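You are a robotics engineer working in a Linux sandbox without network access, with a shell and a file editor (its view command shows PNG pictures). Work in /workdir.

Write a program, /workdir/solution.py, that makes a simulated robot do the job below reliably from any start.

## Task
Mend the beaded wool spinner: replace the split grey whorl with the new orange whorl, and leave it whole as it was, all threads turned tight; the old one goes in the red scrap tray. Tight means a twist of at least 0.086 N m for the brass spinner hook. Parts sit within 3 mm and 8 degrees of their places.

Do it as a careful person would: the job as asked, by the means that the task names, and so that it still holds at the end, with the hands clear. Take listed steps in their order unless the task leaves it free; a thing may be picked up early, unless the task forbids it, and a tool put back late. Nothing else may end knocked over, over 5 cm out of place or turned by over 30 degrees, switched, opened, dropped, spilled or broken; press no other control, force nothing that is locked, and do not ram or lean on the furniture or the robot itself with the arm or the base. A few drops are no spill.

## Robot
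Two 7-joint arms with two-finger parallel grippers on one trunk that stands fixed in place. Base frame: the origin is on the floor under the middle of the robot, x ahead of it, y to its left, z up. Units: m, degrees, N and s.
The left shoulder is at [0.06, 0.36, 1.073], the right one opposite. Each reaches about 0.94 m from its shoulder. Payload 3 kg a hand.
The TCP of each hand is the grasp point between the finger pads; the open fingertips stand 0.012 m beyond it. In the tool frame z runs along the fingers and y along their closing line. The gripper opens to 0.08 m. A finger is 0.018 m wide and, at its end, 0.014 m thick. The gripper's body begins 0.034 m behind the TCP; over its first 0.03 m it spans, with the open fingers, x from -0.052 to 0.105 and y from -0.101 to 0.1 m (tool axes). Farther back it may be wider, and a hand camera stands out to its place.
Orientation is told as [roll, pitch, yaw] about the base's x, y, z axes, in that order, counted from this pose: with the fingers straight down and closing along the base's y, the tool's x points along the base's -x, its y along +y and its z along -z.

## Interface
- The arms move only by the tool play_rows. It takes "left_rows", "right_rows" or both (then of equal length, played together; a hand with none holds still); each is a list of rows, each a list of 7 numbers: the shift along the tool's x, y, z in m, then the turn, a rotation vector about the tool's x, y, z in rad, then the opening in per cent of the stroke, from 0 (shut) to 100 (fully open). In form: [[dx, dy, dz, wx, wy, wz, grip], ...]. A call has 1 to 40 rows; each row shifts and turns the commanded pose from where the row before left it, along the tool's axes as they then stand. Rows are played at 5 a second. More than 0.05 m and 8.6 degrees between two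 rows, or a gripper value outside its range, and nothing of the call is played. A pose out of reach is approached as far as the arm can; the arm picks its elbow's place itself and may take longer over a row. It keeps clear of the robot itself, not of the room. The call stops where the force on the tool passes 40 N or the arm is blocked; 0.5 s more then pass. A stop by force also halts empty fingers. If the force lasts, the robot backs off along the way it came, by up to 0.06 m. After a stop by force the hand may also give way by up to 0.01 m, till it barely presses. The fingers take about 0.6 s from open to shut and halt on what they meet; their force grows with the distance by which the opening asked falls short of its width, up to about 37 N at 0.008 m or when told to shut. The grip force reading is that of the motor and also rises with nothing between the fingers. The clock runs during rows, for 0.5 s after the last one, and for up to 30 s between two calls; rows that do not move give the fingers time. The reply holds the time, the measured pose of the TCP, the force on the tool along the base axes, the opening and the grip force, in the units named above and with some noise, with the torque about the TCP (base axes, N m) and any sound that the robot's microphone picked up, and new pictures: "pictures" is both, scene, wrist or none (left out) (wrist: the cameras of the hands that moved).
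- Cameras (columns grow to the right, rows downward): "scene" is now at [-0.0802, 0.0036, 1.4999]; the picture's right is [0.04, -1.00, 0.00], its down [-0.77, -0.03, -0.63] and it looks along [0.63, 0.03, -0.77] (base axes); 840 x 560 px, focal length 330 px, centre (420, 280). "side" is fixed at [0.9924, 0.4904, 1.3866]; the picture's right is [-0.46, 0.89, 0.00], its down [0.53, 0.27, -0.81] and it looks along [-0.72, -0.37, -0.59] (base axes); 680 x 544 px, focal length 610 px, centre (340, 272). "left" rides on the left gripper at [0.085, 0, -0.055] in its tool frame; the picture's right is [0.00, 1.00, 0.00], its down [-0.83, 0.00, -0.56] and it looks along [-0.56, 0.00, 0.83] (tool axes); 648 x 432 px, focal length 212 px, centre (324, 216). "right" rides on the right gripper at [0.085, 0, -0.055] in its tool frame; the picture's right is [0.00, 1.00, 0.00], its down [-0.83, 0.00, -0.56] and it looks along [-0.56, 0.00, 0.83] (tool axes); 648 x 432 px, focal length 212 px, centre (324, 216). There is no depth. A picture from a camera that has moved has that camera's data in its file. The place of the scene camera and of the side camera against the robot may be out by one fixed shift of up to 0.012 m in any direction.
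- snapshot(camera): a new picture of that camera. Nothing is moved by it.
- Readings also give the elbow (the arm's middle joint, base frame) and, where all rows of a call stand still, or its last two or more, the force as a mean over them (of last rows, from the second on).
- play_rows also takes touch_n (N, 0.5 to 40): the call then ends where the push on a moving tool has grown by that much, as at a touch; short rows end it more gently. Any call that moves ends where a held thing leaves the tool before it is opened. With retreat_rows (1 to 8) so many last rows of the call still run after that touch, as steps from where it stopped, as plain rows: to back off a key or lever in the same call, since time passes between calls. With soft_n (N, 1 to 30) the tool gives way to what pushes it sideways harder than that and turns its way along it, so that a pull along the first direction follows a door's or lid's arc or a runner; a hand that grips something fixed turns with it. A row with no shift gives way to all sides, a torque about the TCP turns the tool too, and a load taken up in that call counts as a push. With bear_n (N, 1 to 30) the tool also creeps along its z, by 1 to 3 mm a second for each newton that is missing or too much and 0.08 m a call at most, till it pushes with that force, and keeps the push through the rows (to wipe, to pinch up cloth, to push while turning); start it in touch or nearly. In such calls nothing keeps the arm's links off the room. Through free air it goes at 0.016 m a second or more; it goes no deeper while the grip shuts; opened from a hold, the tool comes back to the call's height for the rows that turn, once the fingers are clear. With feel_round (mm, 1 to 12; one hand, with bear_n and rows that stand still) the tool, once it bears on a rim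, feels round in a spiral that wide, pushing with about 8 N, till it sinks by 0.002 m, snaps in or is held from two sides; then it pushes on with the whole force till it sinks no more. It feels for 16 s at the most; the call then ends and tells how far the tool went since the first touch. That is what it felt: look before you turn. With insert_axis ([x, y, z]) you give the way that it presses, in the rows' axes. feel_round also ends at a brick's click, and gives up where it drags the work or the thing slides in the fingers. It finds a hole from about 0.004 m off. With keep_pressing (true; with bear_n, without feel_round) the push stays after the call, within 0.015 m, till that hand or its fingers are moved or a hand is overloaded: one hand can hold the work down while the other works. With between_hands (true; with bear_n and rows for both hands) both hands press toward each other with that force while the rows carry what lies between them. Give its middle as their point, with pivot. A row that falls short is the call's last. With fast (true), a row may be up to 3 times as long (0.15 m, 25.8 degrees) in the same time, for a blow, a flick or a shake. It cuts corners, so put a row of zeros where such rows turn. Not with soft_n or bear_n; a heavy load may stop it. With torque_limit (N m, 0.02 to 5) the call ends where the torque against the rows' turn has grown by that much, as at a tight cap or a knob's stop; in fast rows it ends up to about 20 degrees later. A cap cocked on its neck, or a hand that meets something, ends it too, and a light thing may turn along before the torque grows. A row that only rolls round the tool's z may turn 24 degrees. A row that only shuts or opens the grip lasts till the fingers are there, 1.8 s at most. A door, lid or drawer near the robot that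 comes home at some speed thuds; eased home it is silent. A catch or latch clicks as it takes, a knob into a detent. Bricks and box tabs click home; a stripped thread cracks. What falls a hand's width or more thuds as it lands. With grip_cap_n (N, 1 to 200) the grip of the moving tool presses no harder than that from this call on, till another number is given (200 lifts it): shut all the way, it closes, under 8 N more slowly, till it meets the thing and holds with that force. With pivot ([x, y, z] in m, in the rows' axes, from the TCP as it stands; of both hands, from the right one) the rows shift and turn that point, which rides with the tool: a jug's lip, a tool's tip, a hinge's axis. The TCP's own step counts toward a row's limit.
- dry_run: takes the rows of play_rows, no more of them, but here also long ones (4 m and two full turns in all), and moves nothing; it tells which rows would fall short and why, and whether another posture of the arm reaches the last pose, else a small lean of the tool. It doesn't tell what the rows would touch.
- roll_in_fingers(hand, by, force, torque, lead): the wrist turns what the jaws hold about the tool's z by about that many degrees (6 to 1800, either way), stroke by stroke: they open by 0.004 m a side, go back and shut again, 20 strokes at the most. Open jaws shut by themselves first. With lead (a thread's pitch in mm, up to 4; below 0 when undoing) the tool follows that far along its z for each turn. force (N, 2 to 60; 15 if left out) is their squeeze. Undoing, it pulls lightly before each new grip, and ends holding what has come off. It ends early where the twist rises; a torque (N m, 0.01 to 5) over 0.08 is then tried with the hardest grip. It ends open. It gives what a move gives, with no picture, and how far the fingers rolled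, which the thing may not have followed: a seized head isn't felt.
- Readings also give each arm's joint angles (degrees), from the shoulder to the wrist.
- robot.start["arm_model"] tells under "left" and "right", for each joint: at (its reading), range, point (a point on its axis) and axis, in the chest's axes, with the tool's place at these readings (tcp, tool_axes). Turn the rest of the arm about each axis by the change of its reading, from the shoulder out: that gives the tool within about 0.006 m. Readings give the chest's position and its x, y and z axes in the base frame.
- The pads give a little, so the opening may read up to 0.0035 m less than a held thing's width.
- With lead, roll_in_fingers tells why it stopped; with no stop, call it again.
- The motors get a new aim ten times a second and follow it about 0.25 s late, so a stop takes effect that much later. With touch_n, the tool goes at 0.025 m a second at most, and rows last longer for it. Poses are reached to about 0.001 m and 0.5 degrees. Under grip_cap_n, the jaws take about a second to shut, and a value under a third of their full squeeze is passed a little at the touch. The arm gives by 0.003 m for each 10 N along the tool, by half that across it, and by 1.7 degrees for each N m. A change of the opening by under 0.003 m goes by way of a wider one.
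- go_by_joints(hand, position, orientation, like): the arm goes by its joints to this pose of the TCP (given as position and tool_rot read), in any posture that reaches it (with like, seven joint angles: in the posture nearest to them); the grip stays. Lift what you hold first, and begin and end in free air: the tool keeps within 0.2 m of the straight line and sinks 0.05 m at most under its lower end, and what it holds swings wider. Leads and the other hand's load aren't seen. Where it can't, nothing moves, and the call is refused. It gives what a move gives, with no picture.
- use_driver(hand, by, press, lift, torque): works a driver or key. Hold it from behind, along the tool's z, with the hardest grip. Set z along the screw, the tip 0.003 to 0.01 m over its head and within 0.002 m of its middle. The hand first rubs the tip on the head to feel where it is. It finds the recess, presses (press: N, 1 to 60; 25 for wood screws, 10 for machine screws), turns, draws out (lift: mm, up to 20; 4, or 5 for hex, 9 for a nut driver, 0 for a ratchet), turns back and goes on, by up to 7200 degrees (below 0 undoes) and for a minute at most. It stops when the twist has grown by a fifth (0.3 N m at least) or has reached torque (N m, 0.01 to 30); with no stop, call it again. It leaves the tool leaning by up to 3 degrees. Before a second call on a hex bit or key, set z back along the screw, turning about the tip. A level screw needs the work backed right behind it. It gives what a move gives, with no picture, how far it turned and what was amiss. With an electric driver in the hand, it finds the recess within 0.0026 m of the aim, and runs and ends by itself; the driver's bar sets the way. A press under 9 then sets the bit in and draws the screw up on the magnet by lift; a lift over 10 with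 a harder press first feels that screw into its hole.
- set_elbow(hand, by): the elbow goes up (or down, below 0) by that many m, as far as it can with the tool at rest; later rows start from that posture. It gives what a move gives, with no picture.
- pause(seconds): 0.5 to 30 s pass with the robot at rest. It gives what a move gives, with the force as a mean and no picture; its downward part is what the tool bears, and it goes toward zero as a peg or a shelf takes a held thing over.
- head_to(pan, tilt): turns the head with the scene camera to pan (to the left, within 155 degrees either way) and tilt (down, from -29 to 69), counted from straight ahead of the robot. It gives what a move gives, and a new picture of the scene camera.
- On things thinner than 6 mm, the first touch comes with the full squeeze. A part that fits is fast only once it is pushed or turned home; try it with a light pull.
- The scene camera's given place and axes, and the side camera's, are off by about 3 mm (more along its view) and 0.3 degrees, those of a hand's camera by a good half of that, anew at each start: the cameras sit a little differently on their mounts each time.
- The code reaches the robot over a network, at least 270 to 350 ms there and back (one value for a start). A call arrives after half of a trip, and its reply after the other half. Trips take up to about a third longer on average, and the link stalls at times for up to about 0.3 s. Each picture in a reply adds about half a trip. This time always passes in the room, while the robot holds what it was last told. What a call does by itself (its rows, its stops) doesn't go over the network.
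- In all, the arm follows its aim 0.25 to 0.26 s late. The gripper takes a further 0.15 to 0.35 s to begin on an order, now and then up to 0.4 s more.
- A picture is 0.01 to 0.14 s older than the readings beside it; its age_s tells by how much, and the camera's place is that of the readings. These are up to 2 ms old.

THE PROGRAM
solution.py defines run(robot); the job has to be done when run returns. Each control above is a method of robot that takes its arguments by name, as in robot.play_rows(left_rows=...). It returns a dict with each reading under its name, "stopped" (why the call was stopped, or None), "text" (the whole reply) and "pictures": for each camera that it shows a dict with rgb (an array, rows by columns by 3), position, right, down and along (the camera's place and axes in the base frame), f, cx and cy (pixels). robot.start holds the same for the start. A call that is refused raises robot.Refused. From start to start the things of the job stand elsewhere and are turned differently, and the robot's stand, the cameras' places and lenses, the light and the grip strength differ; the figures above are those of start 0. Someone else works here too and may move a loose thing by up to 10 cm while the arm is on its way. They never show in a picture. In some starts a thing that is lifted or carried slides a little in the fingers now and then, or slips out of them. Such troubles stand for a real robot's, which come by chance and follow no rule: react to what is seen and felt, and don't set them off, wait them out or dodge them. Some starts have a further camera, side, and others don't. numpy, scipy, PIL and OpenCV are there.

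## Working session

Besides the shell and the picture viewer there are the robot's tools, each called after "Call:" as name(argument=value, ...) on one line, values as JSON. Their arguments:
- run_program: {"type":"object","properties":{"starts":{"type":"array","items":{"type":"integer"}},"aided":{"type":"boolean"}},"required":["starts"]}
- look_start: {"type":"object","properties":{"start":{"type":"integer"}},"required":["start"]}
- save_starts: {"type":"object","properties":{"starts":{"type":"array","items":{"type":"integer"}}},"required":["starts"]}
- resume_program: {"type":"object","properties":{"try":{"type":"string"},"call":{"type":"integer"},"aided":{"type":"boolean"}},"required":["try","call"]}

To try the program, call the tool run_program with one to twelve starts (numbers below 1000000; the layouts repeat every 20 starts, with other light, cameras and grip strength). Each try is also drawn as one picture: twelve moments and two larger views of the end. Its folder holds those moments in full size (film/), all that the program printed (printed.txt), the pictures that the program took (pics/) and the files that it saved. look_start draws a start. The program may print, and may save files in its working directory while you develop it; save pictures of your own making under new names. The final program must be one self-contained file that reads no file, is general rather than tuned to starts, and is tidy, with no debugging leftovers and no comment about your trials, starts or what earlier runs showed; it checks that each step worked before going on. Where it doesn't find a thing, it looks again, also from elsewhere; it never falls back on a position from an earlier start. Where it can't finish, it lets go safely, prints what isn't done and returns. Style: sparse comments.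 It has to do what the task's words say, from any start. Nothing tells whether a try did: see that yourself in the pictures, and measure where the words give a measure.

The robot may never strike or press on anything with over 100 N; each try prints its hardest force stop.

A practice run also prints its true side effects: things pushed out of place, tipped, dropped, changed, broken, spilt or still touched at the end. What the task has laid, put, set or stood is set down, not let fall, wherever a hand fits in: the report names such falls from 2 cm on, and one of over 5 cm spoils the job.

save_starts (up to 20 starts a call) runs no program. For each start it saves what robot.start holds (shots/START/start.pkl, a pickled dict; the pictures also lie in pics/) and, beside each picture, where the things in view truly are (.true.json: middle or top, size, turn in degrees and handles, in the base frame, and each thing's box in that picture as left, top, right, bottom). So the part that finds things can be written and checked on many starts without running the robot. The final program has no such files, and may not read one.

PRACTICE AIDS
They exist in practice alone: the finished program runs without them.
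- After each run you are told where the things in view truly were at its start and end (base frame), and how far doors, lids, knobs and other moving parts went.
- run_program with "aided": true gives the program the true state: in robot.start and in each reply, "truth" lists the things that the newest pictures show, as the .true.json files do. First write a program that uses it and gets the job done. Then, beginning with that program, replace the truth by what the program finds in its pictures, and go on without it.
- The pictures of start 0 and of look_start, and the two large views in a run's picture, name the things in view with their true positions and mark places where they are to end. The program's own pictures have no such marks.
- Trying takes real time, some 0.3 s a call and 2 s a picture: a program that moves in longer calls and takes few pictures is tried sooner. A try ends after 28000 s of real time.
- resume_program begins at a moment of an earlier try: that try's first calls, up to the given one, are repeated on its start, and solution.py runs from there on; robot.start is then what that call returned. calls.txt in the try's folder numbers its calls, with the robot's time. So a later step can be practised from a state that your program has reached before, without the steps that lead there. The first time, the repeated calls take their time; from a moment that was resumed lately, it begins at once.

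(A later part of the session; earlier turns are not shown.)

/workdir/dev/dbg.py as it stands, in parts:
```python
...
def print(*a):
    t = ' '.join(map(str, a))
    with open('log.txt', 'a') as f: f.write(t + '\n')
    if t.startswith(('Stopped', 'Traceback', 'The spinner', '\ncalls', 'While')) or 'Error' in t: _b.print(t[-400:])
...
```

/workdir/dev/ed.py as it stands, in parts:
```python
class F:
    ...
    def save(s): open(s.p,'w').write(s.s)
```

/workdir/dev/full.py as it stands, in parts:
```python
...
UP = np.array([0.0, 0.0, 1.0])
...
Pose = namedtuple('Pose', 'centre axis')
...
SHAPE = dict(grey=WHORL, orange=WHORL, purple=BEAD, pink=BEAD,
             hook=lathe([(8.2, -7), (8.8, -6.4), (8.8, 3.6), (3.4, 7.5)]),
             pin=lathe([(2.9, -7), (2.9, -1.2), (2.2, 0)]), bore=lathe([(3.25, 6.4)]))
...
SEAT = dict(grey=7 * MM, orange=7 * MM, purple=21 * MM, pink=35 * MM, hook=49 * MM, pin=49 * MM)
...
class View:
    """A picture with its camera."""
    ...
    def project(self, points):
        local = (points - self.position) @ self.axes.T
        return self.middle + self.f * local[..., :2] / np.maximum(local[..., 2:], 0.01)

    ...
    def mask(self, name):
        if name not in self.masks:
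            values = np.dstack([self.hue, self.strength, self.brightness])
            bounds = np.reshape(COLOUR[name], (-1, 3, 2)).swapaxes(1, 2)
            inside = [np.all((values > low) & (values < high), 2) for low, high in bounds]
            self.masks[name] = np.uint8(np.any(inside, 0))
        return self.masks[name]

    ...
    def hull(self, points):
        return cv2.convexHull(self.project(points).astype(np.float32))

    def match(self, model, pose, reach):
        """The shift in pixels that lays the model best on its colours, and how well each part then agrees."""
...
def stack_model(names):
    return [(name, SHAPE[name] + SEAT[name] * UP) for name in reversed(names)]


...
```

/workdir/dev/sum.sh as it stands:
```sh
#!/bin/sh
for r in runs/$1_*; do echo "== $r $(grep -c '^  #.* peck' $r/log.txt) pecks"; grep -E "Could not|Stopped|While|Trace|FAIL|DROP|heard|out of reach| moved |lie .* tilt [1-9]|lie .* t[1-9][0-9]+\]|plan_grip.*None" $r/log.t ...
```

Call:
run_program(starts=[212,213,214,215,216,217,218,219,220,221,222,223], aided=true)

```text
start 212: the program ran to its end; ended at 966 s after 517 calls; force stops 0; side effects: none; picture: runs/037_start212/film.png
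truly, at the start (base frame, m): new orange whorl middle [0.525, -0.099, 0.755], turned 40.0 degrees; purple spinner bead middle [0.638, -0.065, 0.884], turned -135.0 degrees; pink spinner bead middle [0.638, -0.065, 0.898], turned -135.0 degrees; brass spinner hook middle [0.638, -0.065, 0.92], turned -135.0 degrees; split grey whorl middle [0.638, -0.065, 0.87], turned -135.0 degrees; red scrap tray inside top [0.611, -0.146, 0.752], turned -139.0 degrees; spinner shaft middle [0.638, -0.065, 0.83], turned -135.0 degrees; brown mending board middle [0.641, -0.062, 0.766], turned -135.0 degrees
truly, at the end (base frame, m): new orange whorl middle [0.637, -0.067, 0.87], turned 44.0 degrees; purple spinner bead middle [0.637, -0.067, 0.884], turned 142.0 degrees; pink spinner bead middle [0.637, -0.067, 0.898], turned -69.0 degrees; brass spinner hook middle [0.638, -0.067, 0.92], turned 79.0 degrees; split grey whorl middle [0.607, -0.146, 0.759], turned -100.0 degrees; red scrap tray inside top [0.61, -0.146, 0.752], turned -140.0 degrees
The spinner is mended.

calls 517 pics 110 sim 965.8 real 1076

start 213: the program ran to its end; ended at 1181 s after 625 calls; force stops 0; side effects: none; picture: runs/037_start213/film.png
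truly, at the start (base frame, m): new orange whorl middle [0.453, 0.054, 0.756], turned 79.0 degrees; purple spinner bead middle [0.567, 0.076, 0.884], turned -135.0 degrees; pink spinner bead middle [0.567, 0.076, 0.898], turned -135.0 degrees; brass spinner hook middle [0.567, 0.076, 0.92], turned -135.0 degrees; split grey whorl middle [0.567, 0.076, 0.87], turned -135.0 degrees; red scrap tray inside top [0.66, 0.127, 0.752], turned -135.0 degrees; spinner shaft middle [0.567, 0.076, 0.83], turned -135.0 degrees
truly, at the end (base frame, m): new orange whorl middle [0.565, 0.076, 0.87], turned 57.0 degrees; purple spinner bead middle [0.565, 0.076, 0.884], turned 35.0 degrees; pink spinner bead middle [0.565, 0.076, 0.898], turned -35.0 degrees; brass spinner hook middle [0.565, 0.076, 0.92], turned 102.0 degrees; split grey whorl middle [0.659, 0.126, 0.759], turned -144.0 degrees; red scrap tray inside top [0.658, 0.125, 0.752], turned -135.0 degrees
The spinner is mended.

calls 625 pics 122 sim 1181.3 real 1393

start 214: the program ran to its end; ended at 1104 s after 594 calls; force stops 0; side effects: none; picture: runs/037_start214/film.png
truly, at the start (base frame, m): new orange whorl middle [0.509, 0.037, 0.755], turned 31.0 degrees; purple spinner bead middle [0.602, 0.041, 0.884], turned -135.0 degrees; pink spinner bead middle [0.602, 0.041, 0.898], turned -135.0 degrees; brass spinner hook middle [0.602, 0.041, 0.92], turned -135.0 degrees; split grey whorl middle [0.602, 0.041, 0.87], turned -135.0 degrees; red scrap tray inside top [0.696, 0.092, 0.752], turned -135.0 degrees; spinner shaft middle [0.602, 0.041, 0.83], turned -135.0 degrees
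truly, at the end (base frame, m): new orange whorl middle [0.602, 0.042, 0.87], turned 23.0 degrees; purple spinner bead middle [0.602, 0.042, 0.884], turned -76.0 degrees; pink spinner bead middle [0.602, 0.041, 0.898], turned -138.0 degrees; brass spinner hook middle [0.602, 0.042, 0.92], turned 86.0 degrees; split grey whorl middle [0.697, 0.092, 0.759], turned -138.0 degrees; red scrap tray inside top [0.695, 0.092, 0.752], turned -135.0 degrees
The spinner is mended.

calls 594 pics 121 sim 1104.1 real 1137

start 215: the program ran to its end; ended at 1123 s after 591 calls; force stops 0; side effects: none; picture: runs/037_start215/film.png
truly, at the start (base frame, m): new orange whorl middle [0.45, 0.039, 0.755], turned -4.0 degrees; purple spinner bead middle [0.567, 0.076, 0.884], turned -135.0 degrees; pink spinner bead middle [0.567, 0.076, 0.898], turned -135.0 degrees; brass spinner hook middle [0.567, 0.076, 0.92], turned -135.0 degrees; split grey whorl middle [0.567, 0.076, 0.87], turned -135.0 degrees; red scrap tray inside top [0.648, 0.107, 0.752], turned 50.0 degrees; spinner shaft middle [0.567, 0.076, 0.83], turned -135.0 degrees
truly, at the end (base frame, m): new orange whorl middle [0.567, 0.078, 0.87], turned -16.0 degrees; purple spinner bead middle [0.567, 0.078, 0.884], turned 45.0 degrees; pink spinner bead middle [0.567, 0.078, 0.898], turned 17.0 degrees; brass spinner hook middle [0.567, 0.077, 0.92], turned 104.0 degrees; split grey whorl middle [0.649, 0.109, 0.759], turned -134.0 degrees; red scrap tray inside top [0.648, 0.109, 0.752], turned 49.0 degrees
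The spinner is mended.

calls 591 pics 121 sim 1123.0 real 1233

start 216: the program ran to its end; ended at 1360 s after 800 calls; force stops 0; side effects: none; picture: runs/037_start216/film.png
truly, at the start (base frame, m): new orange whorl middle [0.518, 0.058, 0.755], turned -123.0 degrees; purple spinner bead middle [0.602, 0.112, 0.884], turned -135.0 degrees; pink spinner bead middle [0.602, 0.112, 0.898], turned -135.0 degrees; brass spinner hook middle [0.602, 0.112, 0.92], turned -135.0 degrees; split grey whorl middle [0.602, 0.112, 0.87], turned -135.0 degrees; red scrap tray inside top [0.696, 0.163, 0.752], turned -135.0 degrees; spinner shaft middle [0.602, 0.112, 0.83], turned -135.0 degrees
truly, at the end (base frame, m): new orange whorl middle [0.603, 0.113, 0.87], turned -68.0 degrees; purple spinner bead middle [0.603, 0.113, 0.884], turned 97.0 degrees; pink spinner bead middle [0.603, 0.113, 0.898], turned -49.0 degrees; brass spinner hook middle [0.603, 0.113, 0.92], turned -41.0 degrees; split grey whorl middle [0.695, 0.163, 0.759], turned -167.0 degrees; red scrap tray inside top [0.696, 0.163, 0.752], turned -135.0 degrees
The spinner is mended.

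calls 800 pics 152 sim 1360.0 real 1471

start 217: the program ran to its end; ended at 1131 s after 613 calls; force stops 0; side effects: none; picture: runs/037_start217/film.png
truly, at the start (base frame, m): new orange whorl middle [0.549, 0.021, 0.755], turned 120.0 degrees; purple spinner bead middle [0.638, 0.076, 0.884], turned -135.0 degrees; pink spinner bead middle [0.638, 0.076, 0.898], turned -135.0 degrees; brass spinner hook middle [0.638, 0.076, 0.92], turned -135.0 degrees; split grey whorl middle [0.638, 0.076, 0.87], turned -135.0 degrees; red scrap tray inside top [0.731, 0.127, 0.752], turned -135.0 degrees; spinner shaft middle [0.638, 0.076, 0.83], turned -135.0 degrees; brown mending board middle [0.641, 0.08, 0.766], turned -135.0 degrees; red scrap tray middle [0.731, 0.127, 0.759], turned -135.0 degrees
truly, at the end (base frame, m): new orange whorl middle [0.639, 0.078, 0.87], turned 127.0 degrees; purple spinner bead middle [0.639, 0.078, 0.884], turned -63.0 degrees; pink spinner bead middle [0.639, 0.078, 0.898], turned -36.0 degrees; brass spinner hook middle [0.639, 0.078, 0.92], turned -79.0 degrees; split grey whorl middle [0.73, 0.128, 0.759], turned -158.0 degrees; red scrap tray inside top [0.731, 0.129, 0.752], turned -135.0 degrees
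The spinner is mended.

calls 613 pics 118 sim 1130.5 real 1334

start 218: the program ran to its end; ended at 996 s after 540 calls; force stops 0; side effects: none; picture: runs/037_start218/film.png
truly, at the start (base frame, m): new orange whorl middle [0.688, -0.031, 0.755], turned 82.0 degrees; purple spinner bead middle [0.747, -0.045, 0.884], turned -90.0 degrees; pink spinner bead middle [0.747, -0.045, 0.898], turned -90.0 degrees; brass spinner hook middle [0.747, -0.045, 0.92], turned -90.0 degrees; split grey whorl middle [0.747, -0.045, 0.87], turned -90.0 degrees; red scrap tray inside top [0.777, 0.057, 0.752], turned -90.0 degrees; yellow beaded t-shirt middle [0.757, 0.342, 0.762], its own corners (two of the hem, then the upper outer ends) [[0.701, 0.296, 0.756], [0.704, 0.328, 0.741], [0.76, 0.313, 0.741], [0.703, 0.446, 0.741]], the middle of its top edge [0.792, 0.358, 0.744], 23% lying open; spinner shaft middle [0.747, -0.045, 0.83], turned -90.0 degrees
truly, at the end (base frame, m): new orange whorl middle [0.746, -0.046, 0.87], turned 75.0 degrees; purple spinner bead middle [0.746, -0.046, 0.884], turned -106.0 degrees; pink spinner bead middle [0.747, -0.046, 0.898], turned -7.0 degrees; brass spinner hook middle [0.747, -0.046, 0.92], turned 138.0 degrees; split grey whorl middle [0.77, 0.053, 0.759], turned -14.0 degrees; red scrap tray inside top [0.777, 0.057, 0.752], turned -90.0 degrees
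The spinner is mended.

calls 540 pics 106 sim 996.0 real 1160

start 219: the program ran to its end; ended at 1092 s after 573 calls; force stops 0; side effects: none; picture: runs/037_start219/film.png
truly, at the start (base frame, m): new orange whorl middle [0.645, -0.164, 0.747], turned -82.0 degrees; purple spinner bead middle [0.638, 0.006, 0.884], turned -135.0 degrees; pink spinner bead middle [0.638, 0.006, 0.898], turned -135.0 degrees; brass spinner hook middle [0.638, 0.006, 0.92], turned -135.0 degrees; split grey whorl middle [0.638, 0.006, 0.87], turned -135.0 degrees; red scrap tray inside top [0.674, 0.094, 0.752], turned 125.0 degrees; spinner shaft middle [0.638, 0.006, 0.83], turned -135.0 degrees; red scrap tray middle [0.674, 0.094, 0.759], turned 125.0 degrees
truly, at the end (base frame, m): new orange whorl middle [0.639, 0.004, 0.87], turned -91.0 degrees; purple spinner bead middle [0.639, 0.004, 0.884], turned 9.0 degrees; pink spinner bead middle [0.638, 0.004, 0.898], turned 90.0 degrees; brass spinner hook middle [0.638, 0.005, 0.92], turned 124.0 degrees; split grey whorl middle [0.674, 0.094, 0.759], turned -61.0 degrees; red scrap tray inside top [0.674, 0.093, 0.752], turned 125.0 degrees
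The spinner is mended.

calls 573 pics 105 sim 1091.4 real 1286

start 220: the program ran to its end; ended at 1045 s after 559 calls; force stops 0; side effects: none; picture: runs/037_start220/film.png
truly, at the start (base frame, m): new orange whorl middle [0.488, 0.153, 0.755], turned 140.0 degrees; purple spinner bead middle [0.532, 0.112, 0.884], turned -135.0 degrees; pink spinner bead middle [0.532, 0.112, 0.898], turned -135.0 degrees; brass spinner hook middle [0.532, 0.112, 0.92], turned -135.0 degrees; split grey whorl middle [0.532, 0.112, 0.87], turned -135.0 degrees; red scrap tray inside top [0.625, 0.163, 0.752], turned -135.0 degrees
truly, at the end (base frame, m): new orange whorl middle [0.53, 0.111, 0.87], turned 134.0 degrees; purple spinner bead middle [0.529, 0.111, 0.884], turned -46.0 degrees; pink spinner bead middle [0.529, 0.11, 0.898], turned 15.0 degrees; brass spinner hook middle [0.529, 0.11, 0.92], turned 77.0 degrees; split grey whorl middle [0.628, 0.162, 0.759], turned -147.0 degrees; red scrap tray inside top [0.625, 0.163, 0.752], turned -135.0 degrees
The spinner is mended.

calls 559 pics 108 sim 1045.3 real 1141

start 221: the program ran to its end; ended at 1230 s after 675 calls; force stops 0; side effects: none; picture: runs/037_start221/film.png
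truly, at the start (base frame, m): new orange whorl middle [0.591, -0.062, 0.756], turned -66.0 degrees; purple spinner bead middle [0.567, 0.006, 0.884], turned -135.0 degrees; pink spinner bead middle [0.567, 0.006, 0.898], turned -135.0 degrees; brass spinner hook middle [0.567, 0.006, 0.92], turned -135.0 degrees; split grey whorl middle [0.567, 0.006, 0.87], turned -135.0 degrees; red scrap tray inside top [0.66, 0.057, 0.752], turned -135.0 degrees; spinner shaft middle [0.567, 0.006, 0.83], turned -135.0 degrees; brown mending board middle [0.571, 0.009, 0.766], turned -135.0 degrees; red scrap tray middle [0.66, 0.057, 0.759], turned -135.0 degrees
truly, at the end (base frame, m): new orange whorl middle [0.566, 0.004, 0.87], turned -72.0 degrees; purple spinner bead middle [0.566, 0.004, 0.884], turned 140.0 degrees; pink spinner bead middle [0.566, 0.004, 0.898], turned -114.0 degrees; brass spinner hook middle [0.565, 0.004, 0.92], turned 125.0 degrees; split grey whorl middle [0.662, 0.056, 0.759], turned -144.0 degrees; red scrap tray inside top [0.66, 0.055, 0.752], turned -135.0 degrees
The spinner is mended.

calls 675 pics 127 sim 1230.1 real 1489

start 222: the program ran to its end; ended at 1048 s after 547 calls; force stops 0; side effects: none; picture: runs/037_start222/film.png
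truly, at the start (base frame, m): new orange whorl middle [0.455, -0.037, 0.755], turned -79.0 degrees; purple spinner bead middle [0.532, 0.041, 0.884], turned -135.0 degrees; pink spinner bead middle [0.532, 0.041, 0.898], turned -135.0 degrees; brass spinner hook middle [0.532, 0.041, 0.92], turned -135.0 degrees; split grey whorl middle [0.532, 0.041, 0.87], turned -135.0 degrees; red scrap tray inside top [0.625, 0.092, 0.752], turned -135.0 degrees; spinner shaft middle [0.532, 0.041, 0.83], turned -135.0 degrees
truly, at the end (base frame, m): new orange whorl middle [0.53, 0.043, 0.87], turned -73.0 degrees; purple spinner bead middle [0.53, 0.043, 0.884], turned -17.0 degrees; pink spinner bead middle [0.53, 0.043, 0.898], turned 30.0 degrees; brass spinner hook middle [0.53, 0.043, 0.92], turned 86.0 degrees; split grey whorl middle [0.626, 0.096, 0.759], turned -133.0 degrees; red scrap tray inside top [0.624, 0.094, 0.752], turned -135.0 degrees
The spinner is mended.

calls 547 pics 104 sim 1048.0 real 1256

start 223: the program ran to its end; ended at 1060 s after 583 calls; force stops 0; side effects: none; picture: runs/037_start223/film.png
truly, at the start (base frame, m): new orange whorl middle [0.507, -0.026, 0.755], turned 162.0 degrees; purple spinner bead middle [0.567, 0.006, 0.884], turned -135.0 degrees; pink spinner bead middle [0.567, 0.006, 0.898], turned -135.0 degrees; brass spinner hook middle [0.567, 0.006, 0.92], turned -135.0 degrees; split grey whorl middle [0.567, 0.006, 0.87], turned -135.0 degrees; red scrap tray inside top [0.66, 0.057, 0.752], turned -135.0 degrees; spinner shaft middle [0.567, 0.006, 0.83], turned -135.0 degrees; brown mending board middle [0.571, 0.009, 0.766], turned -135.0 degrees
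truly, at the end (base frame, m): new orange whorl middle [0.57, 0.007, 0.87], turned 160.0 degrees; purple spinner bead middle [0.57, 0.007, 0.884], turned 69.0 degrees; pink spinner bead middle [0.569, 0.007, 0.898], turned -31.0 degrees; brass spinner hook middle [0.57, 0.007, 0.92], turned 88.0 degrees; split grey whorl middle [0.663, 0.057, 0.759], turned -140.0 degrees; red scrap tray inside top [0.662, 0.058, 0.752], turned -135.0 degrees
The spinner is mended.

calls 583 pics 111 sim 1059.7 real 1207
```

```bash
cd /workdir && sh dev/sum.sh 037 && for r in runs/037_*; do echo $r; grep -E 'peck\(' $r/log.txt | sed -E 's/.*-> ([-0-9.]+) .*/\1/' | tr '\n' ' '; echo; done; echo; for r in runs/032_*; do echo $r $(grep -E 'peck\(' $r/log.txt | sed -E 's/.*-> ([-0-9.]+) .*/\1/' | tr '\n' ' '); done
```

```text
== runs/037_start212 4 pecks
Could not put on the new orange whorl: the hand met something on the way. Trying again.
== runs/037_start213 4 pecks
  !! #422 t784.9 play_rows ['left hand out of reach, approached as far as the arm can: row 1 (row 1: joint 1, 7 at its end (1 is at the shoulder); short by 0.0']
Could not screw on the hook: the hand fell short of its place. Trying again.
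  !! #582 hook moved [0.565 0.072 0.921] -> [0.564 0.078 0.92 ] tilt 2
== runs/037_start214 4 pecks
  !! #187 t343.8 play_rows ['heard: thud']
Could not take off the purple bead: it is no longer in the fingers. Trying again.
  !! #190 purple moved [0.599 0.04  0.884] -> [0.577 0.071 0.757] tilt 76
Could not lay the grey whorl in the tray: it is no longer in the fingers. Trying again.
  #300 lie purple tilt 72 az 170 [purple [0.577, 0.071, 0.757] y-10.0 t76] views 2
  #309 lie purple tilt 88 az 180 [purple [0.577, 0.071, 0.757] y-10.0 t76] views 4
  #318 lie purple tilt 72 az 180 [purple [0.577, 0.071, 0.757] y-10.0 t76] views 6
== runs/037_start215 4 pecks
  !! #351 pink moved [0.595 0.177 0.755] -> [0.526 0.116 0.755] tilt 0
Could not put on the pink bead: it is no longer where it was seen. Trying again.
== runs/037_start216 20 pecks
Could not put on the new orange whorl: it does not go over the pin. Trying again.
  !! #577 hook moved [0.563 0.007 0.763] -> [0.637 0.062 0.763] tilt 0
Could not screw on the hook: it is no longer where it was seen. Trying again.
== runs/037_start217 4 pecks
Could not find the spinner and the new whorl: the spinner is not seen clearly. Trying again.
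Could not tighten the hook: the steadying hand missed the shaft. Trying again.
Could not tighten the hook: the steadying hand missed the shaft. Trying again.
== runs/037_start218 4 pecks
== runs/037_start219 5 pecks
== runs/037_start220 4 pecks
== runs/037_start221 15 pecks
Could not screw on the hook: it is no longer in the fingers. Trying again.
== runs/037_start222 4 pecks
== runs/037_start223 4 pecks
  !! #306 purple moved [ 0.451 -0.038  0.755] -> [ 0.495 -0.064  0.755] tilt 0
Could not put on the purple bead: it is no longer where it was seen. Trying again.
runs/037_start212
0.0075 0.0073 0.0075 0.0007 
runs/037_start213
0.0073 0.0064 0.0073 0.0019 
runs/037_start214
0.0076 0.0070 0.0073 0.0006 
runs/037_start215
0.0076 0.0090 0.0059 0.0013 
runs/037_start216
-0.0003 -0.0003 -0.0003 -0.0005 -0.0004 -0.0005 -0.0006 -0.0008 -0.0002 -0.0003 -0.0004 -0.0004 -0.0005 -0.0008 -0.0004 -0.0006 0.0071 0.0071 0.0080 0.0002 
runs/037_start217
0.0060 0.0077 0.0083 -0.0000 
runs/037_start218
0.0076 0.0072 0.0063 -0.0018 
runs/037_start219
0.0078 0.0068 -0.0004 0.0083 0.0005 
runs/037_start220
0.0080 0.0077 0.0064 -0.0003 
runs/037_start221
0.0081 -0.0040 -0.0039 -0.0013 -0.0016 -0.0015 -0.0014 -0.0013 -0.0016 -0.0011 -0.0009 0.0070 -0.0016 0.0056 0.0006 
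runs/037_start222
0.0080 0.0079 0.0074 0.0001 
runs/037_start223
0.0059 0.0080 0.0085 0.0002 

runs/032_start102 0.0074 0.0010 0.0010 0.0011 0.0077 0.0073 0.0005
runs/032_start120 0.0073 0.0078 0.0074 0.0002
runs/032_start121 0.0084 -0.0004 0.0019 0.0003 0.0080 0.0077 0.0006
runs/032_start123 0.0073 0.0078 0.0074 0.0003
runs/032_start124 0.0073 0.0065 0.0074 -0.0002
runs/032_start125 0.0076 0.0066 0.0072 0.0004
runs/032_start126 0.0077 0.0077 0.0063 0.0006
runs/032_start127 0.0073 0.0077 0.0073 0.0006
runs/032_start128 0.0076 -0.0015 -0.0015 -0.0015 -0.0012 -0.0011 -0.0019 -0.0015 0.0072 0.0085 -0.0017
runs/032_start132 0.0070 0.0008 0.0074 -0.0006 0.0066 -0.0006
runs/032_start138 0.0082 0.0074 0.0032 0.0031 0.0033 0.0032 0.0034 0.0034 0.0035 0.0034 -0.0002 0.0059 0.0005
runs/032_start139 0.0077 0.0080 0.0075 0.0001
```

```bash
cd /workdir && echo ---216; sed -n '/> bring(orange/,/> bring(purple,thread_on/p' runs/037_start216/log.txt | cut -c1-230 | grep -v '## ' | head -60; echo ---221;  sed -n '/> bring(purple,thread_on/,/> bring(hook,screw/p' runs/037_start221/log.txt | cut -c1-230 | grep -v '## '| head -60
```

```text
---216
#243 t448.2 > bring(orange,thread_on,is_seated)
  #249 survey {'orange': [0.517, 0.058], 'hook': [0.562, 0.006], 'pink': [0.618, 0.206], 'purple': [0.648, 0.234], 'grey': [0.694, 0.161]} tray ([0.6954 0.1616 0.7587],45) spots 153 seen ['grey', 'orange', 'purple', 'pink', 'hook'
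#249 t458.2 > pick_up(orange,P([0.5169 0.0582 0.7538] [0. 0.]))
  #249 plan_grip(orange,P([0.5169 0.0582 0.7538] [0. 0.])) -> (-110.0000,-6,0.0682,[ 0.0008 -0.      0.0078]) 
  #267 note_grasp(orange,P([0.517  0.0591 0.7553] [0. 0.])) -> None [orange [0.517, 0.059, 0.755] y-123.0 t0] grasp [0.2789 0.     7.7414] lp -6.0 w 0.0522
#268 t489.4 > thread_on()
  !! #274 in hand orange off [ 0.4 -0.1  0.4] tilt 6 pitch 0 w 0.0522
  #278 sight(pin,-106.5760,-5.9848) -> P([0.5976 0.1141 0.9118] [ 0. -0.]) [shaft [0.602, 0.112, 0.83] y-140.0 t0] collar [0.6022 0.1123] grasp [0.1133 0.     8.2435]
  #284 peck([0.5976 0.1141 0.9118],0.0070) -> -0.0003 off [ 0.2 -0.2  0.3] F [0.6, 0.2, 0.0]
  #291 peck([0.5976 0.1141 0.9118],0.0070) -> -0.0003 off [-0.4 -0.9  0.3] F [0.3, -1.0, 0.8]
  #300 peck([0.5981 0.1155 0.9118],0.0070) -> -0.0003 off [-0.8 -1.3  0.3] F [-0.5, 1.0, 1.4]
  #305 peck([0.5972 0.1126 0.9118],0.0070) -> -0.0005 off [-0.  -1.   0.5] F [0.0, 0.2, 0.5]
  #309 peck([0.5988 0.1137 0.9118],0.0070) -> -0.0004 off [-0.1  1.2  0.4] F [-0.1, 0.4, 0.8]
  #318 peck([0.5965 0.1144 0.9118],0.0070) -> -0.0005 off [0.9 0.6 0.5] F [-0.5, 0.2, 0.8]
  #327 peck([0.5985 0.117  0.9118],0.0070) -> -0.0006 off [-0.3 -0.9  0.6] F [0.7, -0.5, 1.1]
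  #336 peck([0.5968 0.1112 0.9118],0.0070) -> -0.0008 off [-0.1 -0.6  0.8] F [-0.1, -0.4, 0.8]
  !! #343 in hand orange off [ 1.2 -0.4  0.1] tilt 6 pitch 0 w 0.0522
  #347 sight(pin,-106.5478,-5.9848) -> P([0.5977 0.1125 0.9117] [-0.  0.]) [shaft [0.602, 0.112, 0.83] y-140.0 t0] collar [0.6018 0.1121] grasp [-0.0119  0.      8.4609]
  #351 peck([0.5977 0.1125 0.9117],0.0070) -> -0.0002 off [-0.1 -0.3  0.2] F [0.0, 0.9, 0.2]
  #360 peck([0.5977 0.1125 0.9117],0.0070) -> -0.0003 off [-0.6 -0.8  0.3] F [0.3, 0.4, 0.0]
  #369 peck([0.5981 0.114  0.9117],0.0070) -> -0.0004 off [-0.6 -0.   0.4] F [-0.4, -0.1, 0.5]
  #378 peck([0.5973 0.1111 0.9117],0.0070) -> -0.0004 off [0.2 0.1 0.4] F [1.0, 0.2, -0.2]
  #385 peck([0.5988 0.1122 0.9117],0.0070) -> -0.0005 off [ 0.1 -0.9  0.5] F [0.0, -1.0, 0.3]
  #394 peck([0.5965 0.1129 0.9117],0.0070) -> -0.0008 off [ 0.7 -0.2  0.8] F [-0.5, 0.3, 0.6]
  #403 peck([0.5986 0.1154 0.9117],0.0070) -> -0.0004 off [ 0.4 -0.3  0.4] F [0.8, 0.4, 0.6]
  #409 peck([0.5968 0.1096 0.9117],0.0070) -> -0.0006 off [0.7 0.5 0.6] F [0.7, 0.4, 0.7]
#411 t654.1 > park()
Could not put on the new orange whorl: it does not go over the pin. Trying again.
#422 t677.2 > bring(orange,thread_on,is_seated)
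  #432 survey {'hook': [0.563, 0.006], 'pink': [0.618, 0.207], 'purple': [0.649, 0.234], 'grey': [0.694, 0.162], 'orange': [0.509, 0.111]} tray ([0.6954 0.1619 0.7587],45) spots 199 seen ['grey', 'orange', 'purple', 'pink', 'hook'
#432 t693.8 > pick_up(orange,P([0.5092 0.1114 0.7557] [-0.  0.]))
  #432 plan_grip(orange,P([0.5092 0.1114 0.7557] [-0.  0.])) -> (-220.0000,0,0.0682,[-0.    -0.     0.007]) 
  #448 note_grasp(orange,P([0.5112 0.1092 0.7587] [ 0. -0.])) -> None [orange [0.509, 0.11, 0.756] y-62.0 t2] grasp [-2.2058  0.      9.7703] lp 2.1 w 0.0528
#449 t720.2 > thread_on()
  #455 sight(pin,-216.5772,2.1257) -> P([0.6019 0.112  0.9115] [0. 0.]) [shaft [0.602, 0.112, 0.83] y-140.0 t0] collar [0.6023 0.1119] grasp [-2.1963  0.      9.7635]
  #463 peck([0.6019 0.112  0.9115],0.0070) -> 0.0071 off [-0.2  0.1 -7.1] F [-0.4, -0.1, -0.1]
  #471 sight(orange,None) -> P([0.6012 0.1117 0.8695] [-0.1  0.2]) [orange [0.602, 0.112, 0.87] y-59.0 t0] collar [0.6022 0.1119]
#471 t759.6 > bring(purple,thread_on,is_seated)
---221
#286 t540.0 > bring(purple,thread_on,is_seated)
  #292 survey {'hook': [0.47, -0.032], 'pink': [0.524, -0.087], 'purple': [0.6, 0.112], 'grey': [0.662, 0.057]} tray ([0.6599 0.0553 0.7587],45) spots 264 seen ['grey', 'purple', 'pink', 'hook']
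#292 t551.2 > pick_up(purple,P([0.5996 0.1119 0.754 ] [-0.  0.]))
  #292 plan_grip(purple,P([0.5996 0.1119 0.754 ] [-0.  0.])) -> (-60.0000,-6,0.0331,[ 0.0008 -0.      0.0078]) 
  #300 lie purple tilt 0 az 0 [purple [0.599, 0.111, 0.755] y140.0 t0] views 2
  #308 note_grasp(purple,P([0.5997 0.1114 0.7547] [-0.  0.])) -> None [purple [0.6, 0.112, 0.755] y140.0 t0] grasp [0.0328 0.     8.1129] lp -6.1 w 0.0169
#309 t580.8 > thread_on()
  !! #315 in hand purple off [-0.3  0.7 -0.9] tilt 6 pitch 0 w 0.0169
  #319 sight(pin,-57.0196,-6.0936) -> P([0.5677 0.0085 0.9117] [-0.1 -0. ]) [shaft [0.567, 0.006, 0.83] y-134.0 t2] collar [0.5671 0.0044] grasp [0.0328 0.     8.1129]
  #327 peck([0.5677 0.0085 0.9117],0.0070) -> -0.0040 off [-0.  -0.2  4. ] F [-0.4, 0.1, 2.0]
  !! #329 in hand purple off [ 1.  -0.3  2.2] tilt 15 pitch -6 w 0.0168
  #336 peck([0.5677 0.0085 0.9117],0.0070) -> -0.0039 off [-0.1 -0.   3.9] F [0.7, -0.4, 1.7]
  !! #338 in hand purple off [0.9 0.6 1.5] tilt 15 pitch -6 w 0.0168
  #345 peck([0.5668 0.0097 0.9117],0.0070) -> -0.0013 off [-0.1 -0.5  1.3] F [-0.2, 0.4, 1.5]
  !! #347 in hand purple off [-0.1  0.4 -0. ] tilt 15 pitch -6 w 0.0168
  #354 peck([0.5685 0.0072 0.9117],0.0070) -> -0.0016 off [0.5 0.7 1.6] F [-0.2, 0.4, 1.7]
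  !! #356 in hand purple off [-0.  -0.  -0.7] tilt 15 pitch -6 w 0.0168
  #359 peck([0.5687 0.0091 0.9117],0.0070) -> -0.0015 off [ 0.2 -0.4  1.5] F [0.1, 1.0, 1.3]
  !! #361 in hand purple off [ 0.1  0.3 -0.8] tilt 15 pitch -6 w 0.0168
  #367 peck([0.5666 0.0078 0.9117],0.0070) -> -0.0014 off [ 0.  -0.2  1.4] F [0.2, -0.1, 0.1]
  !! #369 in hand purple off [ 0.4 -0.1 -0.5] tilt 15 pitch -6 w 0.0168
  #376 peck([0.566  0.011  0.9117],0.0070) -> -0.0013 off [-0.5  0.2  1.3] F [-0.2, 0.2, 0.8]
  !! #378 in hand purple off [ 0.1 -0.9 -0.3] tilt 15 pitch -6 w 0.0168
  #381 peck([0.5693 0.006  0.9117],0.0070) -> -0.0016 off [ 0.4 -1.1  1.6] F [-1.2, 0.4, 0.3]
  !! #383 in hand purple off [-0.2  0.  -0. ] tilt 15 pitch -6 w 0.0168
  !! #388 in hand purple off [ 0.1 -0.4 -1.2] tilt 14 pitch 0 w 0.0168
  !! #392 in hand purple off [ 0.4  0.3 -0.1] tilt 15 pitch -6 w 0.0168
  #392 sight(pin,-57.0393,-6.0936) -> P([0.5651 0.008  0.9118] [-0. -0.]) [shaft [0.566, 0.005, 0.83] y-134.0 t2] collar [0.567  0.0046] grasp [ 0.3251  0.     10.6745]
  #400 peck([0.5651 0.008  0.9118],0.0070) -> -0.0011 off [0.2 0.7 1.1] F [0.3, 0.3, 0.7]
  !! #402 in hand purple off [ 0.4 -0.2 -0.1] tilt 15 pitch -6 w 0.0168
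  #406 peck([0.5651 0.008  0.9118],0.0070) -> -0.0009 off [0.2 0.2 0.9] F [0.3, 0.1, 1.3]
  !! #408 in hand purple off [ 0.1 -0.6 -0.2] tilt 15 pitch -6 w 0.0168
  #411 peck([0.5643 0.0093 0.9118],0.0070) -> 0.0070 off [ 0.5 -1.  -7. ] F [0.4, -0.5, -0.2]
  #421 sight(purple,None) -> P([0.5669 0.0054 0.8838] [-0.  0.]) [purple [0.567, 0.005, 0.884] y139.0 t1] collar [0.5667 0.0042]
#421 t727.7 > bring(pink,thread_on,is_seated)
  #427 survey {'hook': [0.469, -0.032], 'pink': [0.524, -0.087], 'grey': [0.662, 0.057]} tray ([0.6602 0.0541 0.7587],45) spots 296 seen ['grey', 'pink', 'hook']
#427 t739.6 > pick_up(pink,P([ 0.5242 -0.087   0.7555] [-0. -0.]))
  #427 plan_grip(pink,P([ 0.5242 -0.087   0.7555] [-0. -0.])) -> (-80.0000,0,0.0331,[-0.    -0.     0.007]) 
  #433 lie pink tilt 0 az 0 [pink [0.524, -0.087, 0.755] y-106.0 t0] views 2
  #443 note_grasp(pink,P([ 0.5247 -0.087   0.7549] [ 0. -0.])) -> None [pink [0.524, -0.087, 0.755] y-106.0 t0] grasp [0.4724 0.     6.9187] lp 0.2 w 0.0175
#444 t768.2 > thread_on()
  !! #448 in hand pink off [-0.2  0.2  4.3] tilt 24 pitch 0 w 0.0173
  !! #450 in hand pink off [-0.7 -0.2  0.2] tilt 24 pitch 0 w 0.0173
  #450 sight(pin,-77.0784,0.1997) -> P([0.5673 0.0052 0.9119] [-0. -0.]) [shaft [0.567, 0.004, 0.83] y-134.0 t1] collar [0.5671 0.0044] grasp [ 0.4783  0.     11.3148]
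  #454 peck([0.5673 0.0052 0.9119],0.0070) -> -0.0016 off [ 0.1 -0.   1.6] F [-0.4, -0.2, -0.4]
  !! #456 in hand pink off [-0.2 -0.4  0.1] tilt 24 pitch 0 w 0.0173
  #459 peck([0.5673 0.0052 0.9119],0.0070) -> 0.0056 off [ 0.2  0.1 -5.6] F [0.5, -0.8, 0.4]
  #467 sight(pink,None) -> P([0.566  0.0047 0.8983] [0. 0.]) [pink [0.566, 0.004, 0.898] y-112.0 t0] collar [0.5668 0.0044]
#467 t807.3 > bring(hook,screw_on,is_seated)
```

```bash
cd /workdir && echo ---217; head -8 runs/037_start217/log.txt | cut -c1-250; sed -n '/> tighten/,$p' runs/037_start217/log.txt | cut -c1-260 | head -40; echo ---212; sed -n '/> bring(orange/,/> thread_on/p' runs/037_start212/log.txt | cut -c1-300 | head -30
```

```text
---217
Could not find the spinner and the new whorl: the spinner is not seen clearly. Trying again.
  #37 calibrate() -> None [0.6367 0.0762 0.8612] fix [-0.6098  1.6312 -1.5293 -0.5202 -0.7086  3.0014] mat [85.7305 68.5117 55.5615]
  #44 survey {'orange': [0.548, 0.019]} tray ([0.7304 0.1269 0.7572],45) spots 278 seen ['orange']
#44 t70.4 > bring(hook,park,is_off)
  #48 sight(hook,None) -> P([0.6372 0.0759 0.9096] [-0. -0.]) [hook [0.638, 0.076, 0.92] y-135.0 t0] collar [0.6355 0.0762]
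#48 t77.7 > unscrew(hook,P([0.6372 0.0759 0.9096] [-0. -0.]))
  #55 steady() -> None p [0.6355 0.0759 0.8506] w 0.0188 F [-1.6, 0.1, 0.1]
  #60 sight(hook,-149.8461) -> P([0.6337 0.0768 0.91  ] [-0.   0.1]) [hook [0.634, 0.077, 0.92] y-135.0 t1] collar [0.6367 0.0763]
#479 t857.5 > tighten()
Could not tighten the hook: the steadying hand missed the shaft. Trying again.
#488 t878.1 > tighten()
Could not tighten the hook: the steadying hand missed the shaft. Trying again.
#498 t899.4 > tighten()
  #508 steady() -> None p [0.6373 0.0792 0.8505] w 0.0188 F [-1.3, -0.4, -0.8]
  #513 sight(hook,-59.7129) -> P([0.6353 0.0747 0.9117] [-0.  0.]) [hook [0.636, 0.075, 0.922] y-59.0 t1] collar [0.6359 0.0788]
  #520 stroke([0.6353 0.0747 0.9117],-59.7129,-90) -> None yaw -149.7 p [0.6365 0.0739 0.9186] w 0.0171 F [-2.0, 1.8, 0.6] M [0.03, 0.05, -0.02]
  #525 stroke([0.6353 0.0747 0.9117],-59.7129,-90) -> None yaw -149.7 p [0.6358 0.0752 0.9189] w 0.0172 F [-0.4, 0.8, 0.0] M [0.04, 0.01, 0.01]
  #529 stroke([0.6353 0.0747 0.9117],-59.7129,-90) -> None yaw -149.7 p [0.6363 0.0753 0.9192] w 0.0169 F [-0.8, -0.4, 2.7] M [0.11, 0.17, 0.02]
  #536 stroke([0.6353 0.0747 0.9117],-59.7129,-90) -> None yaw -149.7 p [0.6353 0.0752 0.9192] w 0.0173 F [0.6, -1.1, 0.0] M [0.19, 0.05, -0.03]
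  #540 stroke([0.6353 0.0747 0.9117],-59.7129,-90) -> None yaw -149.7 p [0.6349 0.0748 0.9189] w 0.017 F [-1.0, 1.2, 1.8] M [0.04, 0.07, 0.0]
  #546 stroke([0.6353 0.0747 0.9117],-59.7129,-90) -> None yaw -149.7 p [0.6352 0.0747 0.918 ] w 0.0171 F [-2.1, 1.1, 0.7] M [0.2, 0.12, 0.04]
  #551 stroke([0.6353 0.0747 0.9117],-59.7129,-90) -> None yaw -149.7 p [0.6356 0.0745 0.9184] w 0.0169 F [-1.6, 1.9, 0.1] M [0.17, 0.03, -0.01]
  #556 stroke([0.6353 0.0747 0.9117],-59.7129,-90) -> None yaw -149.7 p [0.6351 0.0751 0.9187] w 0.0167 F [0.6, -0.3, -0.3] M [0.05, 0.0, 0.03]
  #562 stroke([0.6353 0.0747 0.9117],-59.7129,-90) -> stopped in row 14  yaw -90.1 p [0.6349 0.0742 0.9182] w 0.0172 F [-0.2, 1.0, -0.6] M [0.04, -0.03, -0.07]
  #567 stroke([0.6353 0.0747 0.9117],-59.7129,-90) -> stopped in row 4 ( yaw -66.3 p [0.6352 0.0747 0.9181] w 0.0169 F [0.3, -0.7, 0.7] M [-0.03, -0.09, -0.07]
#573 t1068.6 > straighten()
  #577 sight(hook,None) -> P([0.6344 0.0754 0.9101] [-0.  0.]) [hook [0.635, 0.075, 0.92] y-80.0 t2] collar [0.6367 0.0787]
  #586 stroke([0.6344 0.0754 0.9101],-66.3000,0) -> None yaw -66.3 p [0.6344 0.0754 0.9173] w 0.0176 F [-0.5, 0.7, -0.7] M [0.05, -0.01, -0.01]
  #594 sight(hook,None) -> P([0.634  0.0769 0.9101] [0. 0.]) [hook [0.634, 0.077, 0.92] y-79.0 t1] collar [0.6369 0.0787]
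  #601 stroke([0.634  0.0769 0.9101],-66.3000,0) -> None yaw -66.3 p [0.6343 0.0773 0.9173] w 0.0175 F [0.2, -0.4, 0.2] M [0.02, 0.0, 0.02]
#605 t1111.9 > bring(grey,scrap,is_scrapped)
  #612 survey {'grey': [0.729, 0.129]} tray ([0.7304 0.1294 0.7572],45) spots 401 seen ['grey']
The spinner is mended.

calls 613 pics 118 sim 1130.5 real 1334
---212
#229 t426.6 > bring(orange,thread_on,is_seated)
  #235 survey {'orange': [0.523, -0.1], 'hook': [0.736, -0.028], 'pink': [0.688, 0.03], 'purple': [0.657, 0.045], 'grey': [0.606, -0.145]} tray ([ 0.6067 -0.1461  0.7587],39) spots 180 seen ['grey', 'orange', 'purple', 'pink', 'hook']
#235 t436.9 > pick_up(orange,P([ 0.5229 -0.1003  0.7616] [-0. -0.]))
  #235 plan_grip(orange,P([ 0.5229 -0.1003  0.7616] [-0. -0.])) -> (-180.0000,0,0.0682,[-0.    -0.     0.007]) 
  ## #243 stop left stopped in row 1 (left hand): the force on the tool changed  p [0.5247, -0.1015, 0.7631] rot [0.0, 0.2, -180.0] F_tool [-0.1  0.4  0.1] M_tool [ 0.01 -0.03 -0.01] collar_tool [ 0.1118 -0.0344 -0.0992] up_tool [ 0.0035 -0.     -1.    ]
Could not put on the new orange whorl: the hand met something on the way. Trying again.
#243 t453.8 > bring(orange,thread_on,is_seated)
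  #251 survey {'orange': [0.523, -0.1], 'hook': [0.736, -0.028], 'pink': [0.688, 0.031], 'purple': [0.657, 0.045], 'grey': [0.606, -0.145]} tray ([ 0.6061 -0.1458  0.7587],39) spots 175 seen ['grey', 'orange', 'purple', 'pink', 'hook']
#251 t466.7 > pick_up(orange,P([ 0.5226 -0.1001  0.7614] [-0. -0.]))
  #251 plan_grip(orange,P([ 0.5226 -0.1001  0.7614] [-0. -0.])) -> (-30.0000,0,0.0682,[-0.    -0.     0.007]) 
  #267 note_grasp(orange,P([ 0.5231 -0.1001  0.7545] [ 0. -0.])) -> None [orange [0.523, -0.103, 0.755] y40.0 t1] grasp [0.3    0.     8.2416] lp 0.1 w 0.0526
#268 t492.6 > thread_on()
```

```bash
cd /workdir && ls runs/037_start216/ | grep -E 'q0(27|34|45)' ; cat dev/t26.py | head -40; cat > dev/t27.py <<'EOF'
import sys,pickle; sys.path.insert(0,'dev')
from full import *
import glob
from PIL import Image
def load(f):
    d=pickle.load(open(f,'rb')); pic=list(d['pictures'].values())[0]
    return d,View(pic,d['fix'],d['mat'])
run=sys.argv[1]; tiles=[]
for n in sys.argv[2:]:
    d,v=load(f'runs/{run}/q{int(n):04d}.pkl')
    c=d['collar']+SEAT['pin']*UP
    p=v.project(c).astype(int); x,y=p
    im=np.uint8(np.clip(v.rgb*1.5,0,255)); m=v.mask('pin')*255
    a=cv2.resize(im[y-40:y+40,x-40:x+40],None,fx=5,fy=5,interpolation=cv2.INTER_CUBIC)
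    b=cv2.resize(np.dstack([m]*3)[y-40:y+40,x-40:x+40],None,fx=5,fy=5,interpolation=cv2.INTER_NEAREST).copy()
    h=((v.hull(c+SHAPE['pin'])-[x-40,y-40]+0.5)*5).astype(np.int32)
    cv2.polylines(b,[h],True,(255,0,0))
    tiles.append(np.vstack([a,b]))
Image.fromarray(np.hstack(tiles)).save('/tmp/a.png')
EOF
python dev/t27.py 037_start216 274 278 343 347
```

```text
q0274.pkl
q0278.pkl
q0343.pkl
q0347.pkl
q0453.pkl
q0455.pkl
import pickle,sys,glob,re,numpy as np,cv2
sys.path.insert(0,'dev'); from full import *
from multiprocessing import Pool
np.set_printoptions(suppress=True, precision=2, linewidth=200)
J=[]
for d in sorted(glob.glob('runs/028_*')+glob.glob('runs/03[12]_*')):
    for m in re.finditer(r'#(\d+) sight\(pin,[^\n]*?-> P\(\[\s*(\S+)\s+(\S+)\s+(\S+?)\s*\]',open(d+'/log.txt').read()):
        J.append((d+'/q%04d.pkl'%int(m[1]),np.array([float(m[k]) for k in (2,3,4)])))
def one(j):
    q=pickle.load(open(j[0],'rb')); v=View(next(iter(q['pictures'].values())),q['fix'],q['mat'])
    sc=lambda c: v.match([('pin',SHAPE['pin'])],Pose(c,UP),2)[1][0]
    return [sc(j[1])]+[max(sc(j[1]+r*heading(a)) for a in range(0,360,45)) for r in (0.003,0.005,0.008,0.015)]+[np.median([sc(j[1]+r*heading(a)) for a in range(0,360,45)]) for r in (0.003,0.005,0.015)]
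if __name__=='__main__':
    R=np.array(Pool(2).map(one,J)); print(len(R)); print(np.percentile(R,[0,2,10,50,90,100],0))
```

View /tmp/a.png

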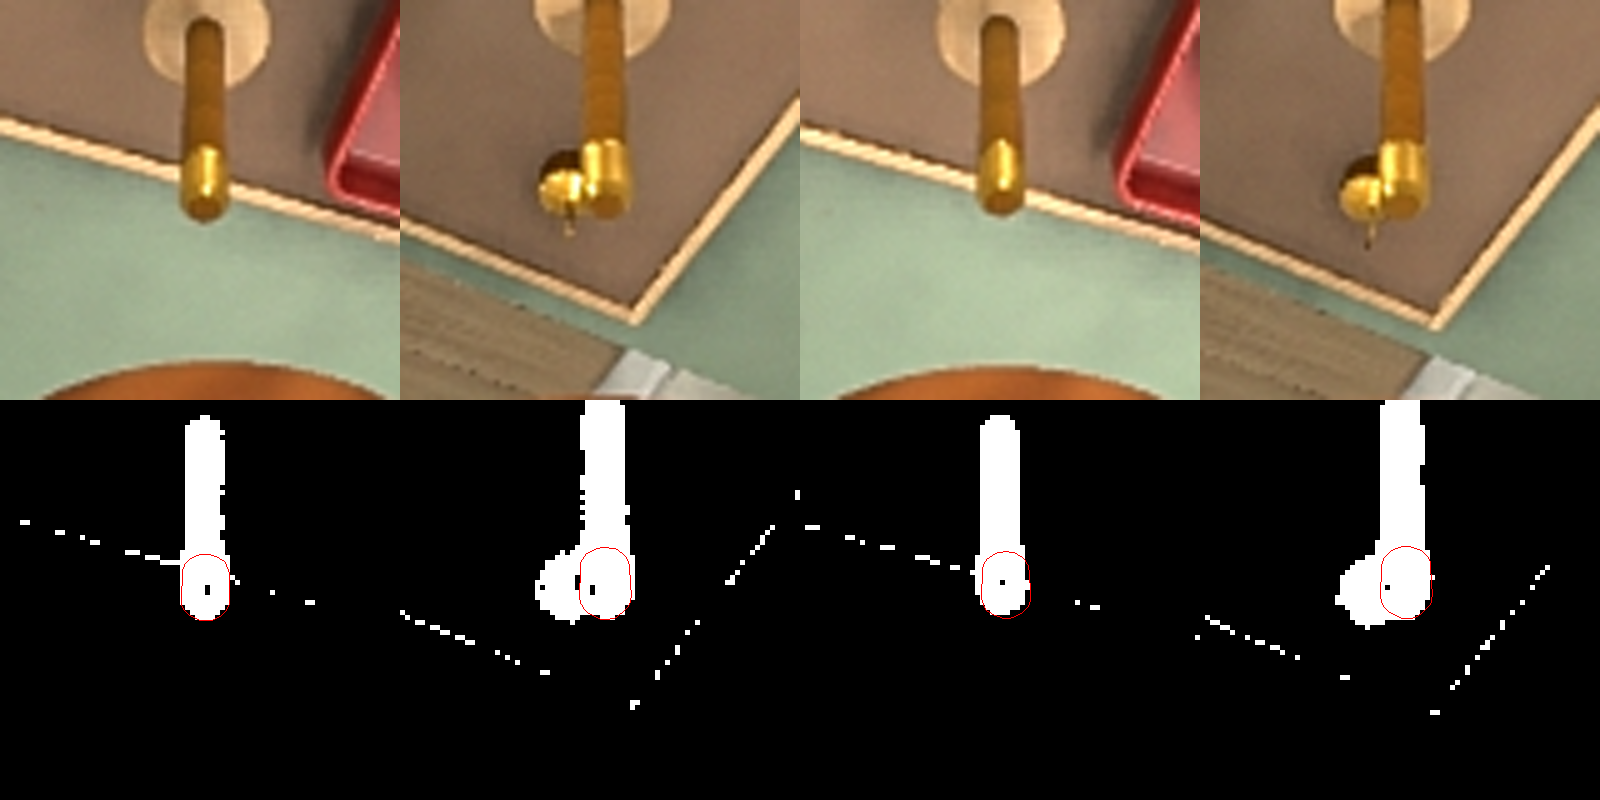

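```bash
cd /workdir && grep -h 'calibrate()' runs/03[127]_*/log.txt runs/028_*/log.txt | sed -E 's/.*None \[ *([^]]*)\] fix.*mat \[ *([^]]*)\]/\1 \2/' | awk '{printf "%s ", $3}'; echo; ls runs/037_start217/q00[0-3]*; cat > dev/t28.py <<'EOF'
import sys,pickle,glob; sys.path.insert(0,'dev')
from full import *
from PIL import Image
np.set_printoptions(suppress=True, precision=4, linewidth=200)
run=sys.argv[1]; tiles=[]
fs=sorted(glob.glob(f'runs/{run}/q00[0-3]*.pkl'))[:14]
for f in fs:
    d=pickle.load(open(f,'rb')); pic=list(d['pictures'].values())[0]
    v=View(pic,d['fix'],d['mat'])
    c=np.array([t['centre'] for t in d['truth'] if t['name']=='purple spinner bead'][0])-SEAT['purple']*UP
    x,y=v.project(c+0.02*UP).astype(int)
    im=np.uint8(np.clip(v.rgb*1.5,0,255))
    m=np.zeros_like(im)
    for n,col in (('grey',(120,120,120)),('purple',(130,0,200)),('pink',(255,120,180)),('hook',(255,220,0))): m[v.mask(n)>0]=col
    print(f[-9:],v.match(stack_model(['grey','purple','pink','hook']),Pose(c,UP),40), d['mat'])
    tiles.append(np.vstack([cv2.resize(k[y-55:y+55,x-55:x+55],None,fx=2,fy=2) for k in (im,m)]))
n=len(tiles)//2
Image.fromarray(np.vstack([np.hstack(tiles[:n]),np.hstack(tiles[n:2*n])])).save('/tmp/a.png')
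EOF
python dev/t28.py 037_start217
```

```text
0.863 0.8628 0.863 0.8631 0.8627 0.8631 0.8628 0.8626 0.863 0.8625 0.8624 0.8633 0.8626 0.8632 0.8626 0.8632 0.8628 0.8625 0.8627 0.8637 0.863 0.8626 0.8627 0.8612 0.8632 0.8625 0.8633 0.8627 0.8627 0.863 0.8623 0.8629 0.8627 0.863 0.8627 0.8627 0.8624 0.8631 0.8634 0.8629 0.8628 0.8631 
runs/037_start217/q0004.pkl
runs/037_start217/q0006.pkl
runs/037_start217/q0008.pkl
runs/037_start217/q0010.pkl
runs/037_start217/q0012.pkl
runs/037_start217/q0014.pkl
runs/037_start217/q0016.pkl
runs/037_start217/q0018.pkl
runs/037_start217/q0020.pkl
runs/037_start217/q0025.pkl
runs/037_start217/q0027.pkl
runs/037_start217/q0029.pkl
runs/037_start217/q0031.pkl
runs/037_start217/q0033.pkl
runs/037_start217/q0035.pkl
runs/037_start217/q0037.pkl
q0004.pkl (array([ 1, -6]), array([0.8119, 0.7569, 0.8171, 0.7824], dtype=float32)) None
q0006.pkl (array([ 0, -6]), array([0.8306, 0.8269, 0.8625, 0.7212], dtype=float32)) None
q0008.pkl (array([-1, -5]), array([0.8063, 0.7216, 0.8731, 0.797 ], dtype=float32)) None
q0010.pkl (array([ 0, -4]), array([0.7775, 0.7432, 0.759 , 0.8283], dtype=float32)) None
q0012.pkl (array([ 0, -3]), array([0.8351, 0.806 , 0.8886, 0.804 ], dtype=float32)) None
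q0014.pkl (array([ 0, -4]), array([0.8108, 0.8177, 0.8162, 0.8204], dtype=float32)) None
q0016.pkl (array([ 2, -4]), array([0.783 , 0.7968, 0.8249, 0.7637], dtype=float32)) None
q0018.pkl (array([ 0, -3]), array([0.5116, 0.6304, 0.6905, 0.4369], dtype=float32)) None
q0020.pkl (array([ 0, -2]), array([0.5889, 0.5956, 0.6669, 0.4925], dtype=float32)) None
q0025.pkl (array([  0, -10]), array([0.7984, 0.763 , 0.8338, 0.6089], dtype=float32)) None
q0027.pkl (array([ -1, -10]), array([0.8056, 0.7902, 0.8778, 0.7394], dtype=float32)) None
q0029.pkl (array([-2, -9]), array([0.7841, 0.7074, 0.864 , 0.6993], dtype=float32)) None
q0031.pkl (array([-2, -8]), array([0.7876, 0.7141, 0.6854, 0.8141], dtype=float32)) None
q0033.pkl (array([-2, -8]), array([0.7745, 0.7729, 0.8472, 0.8067], dtype=float32)) None
```

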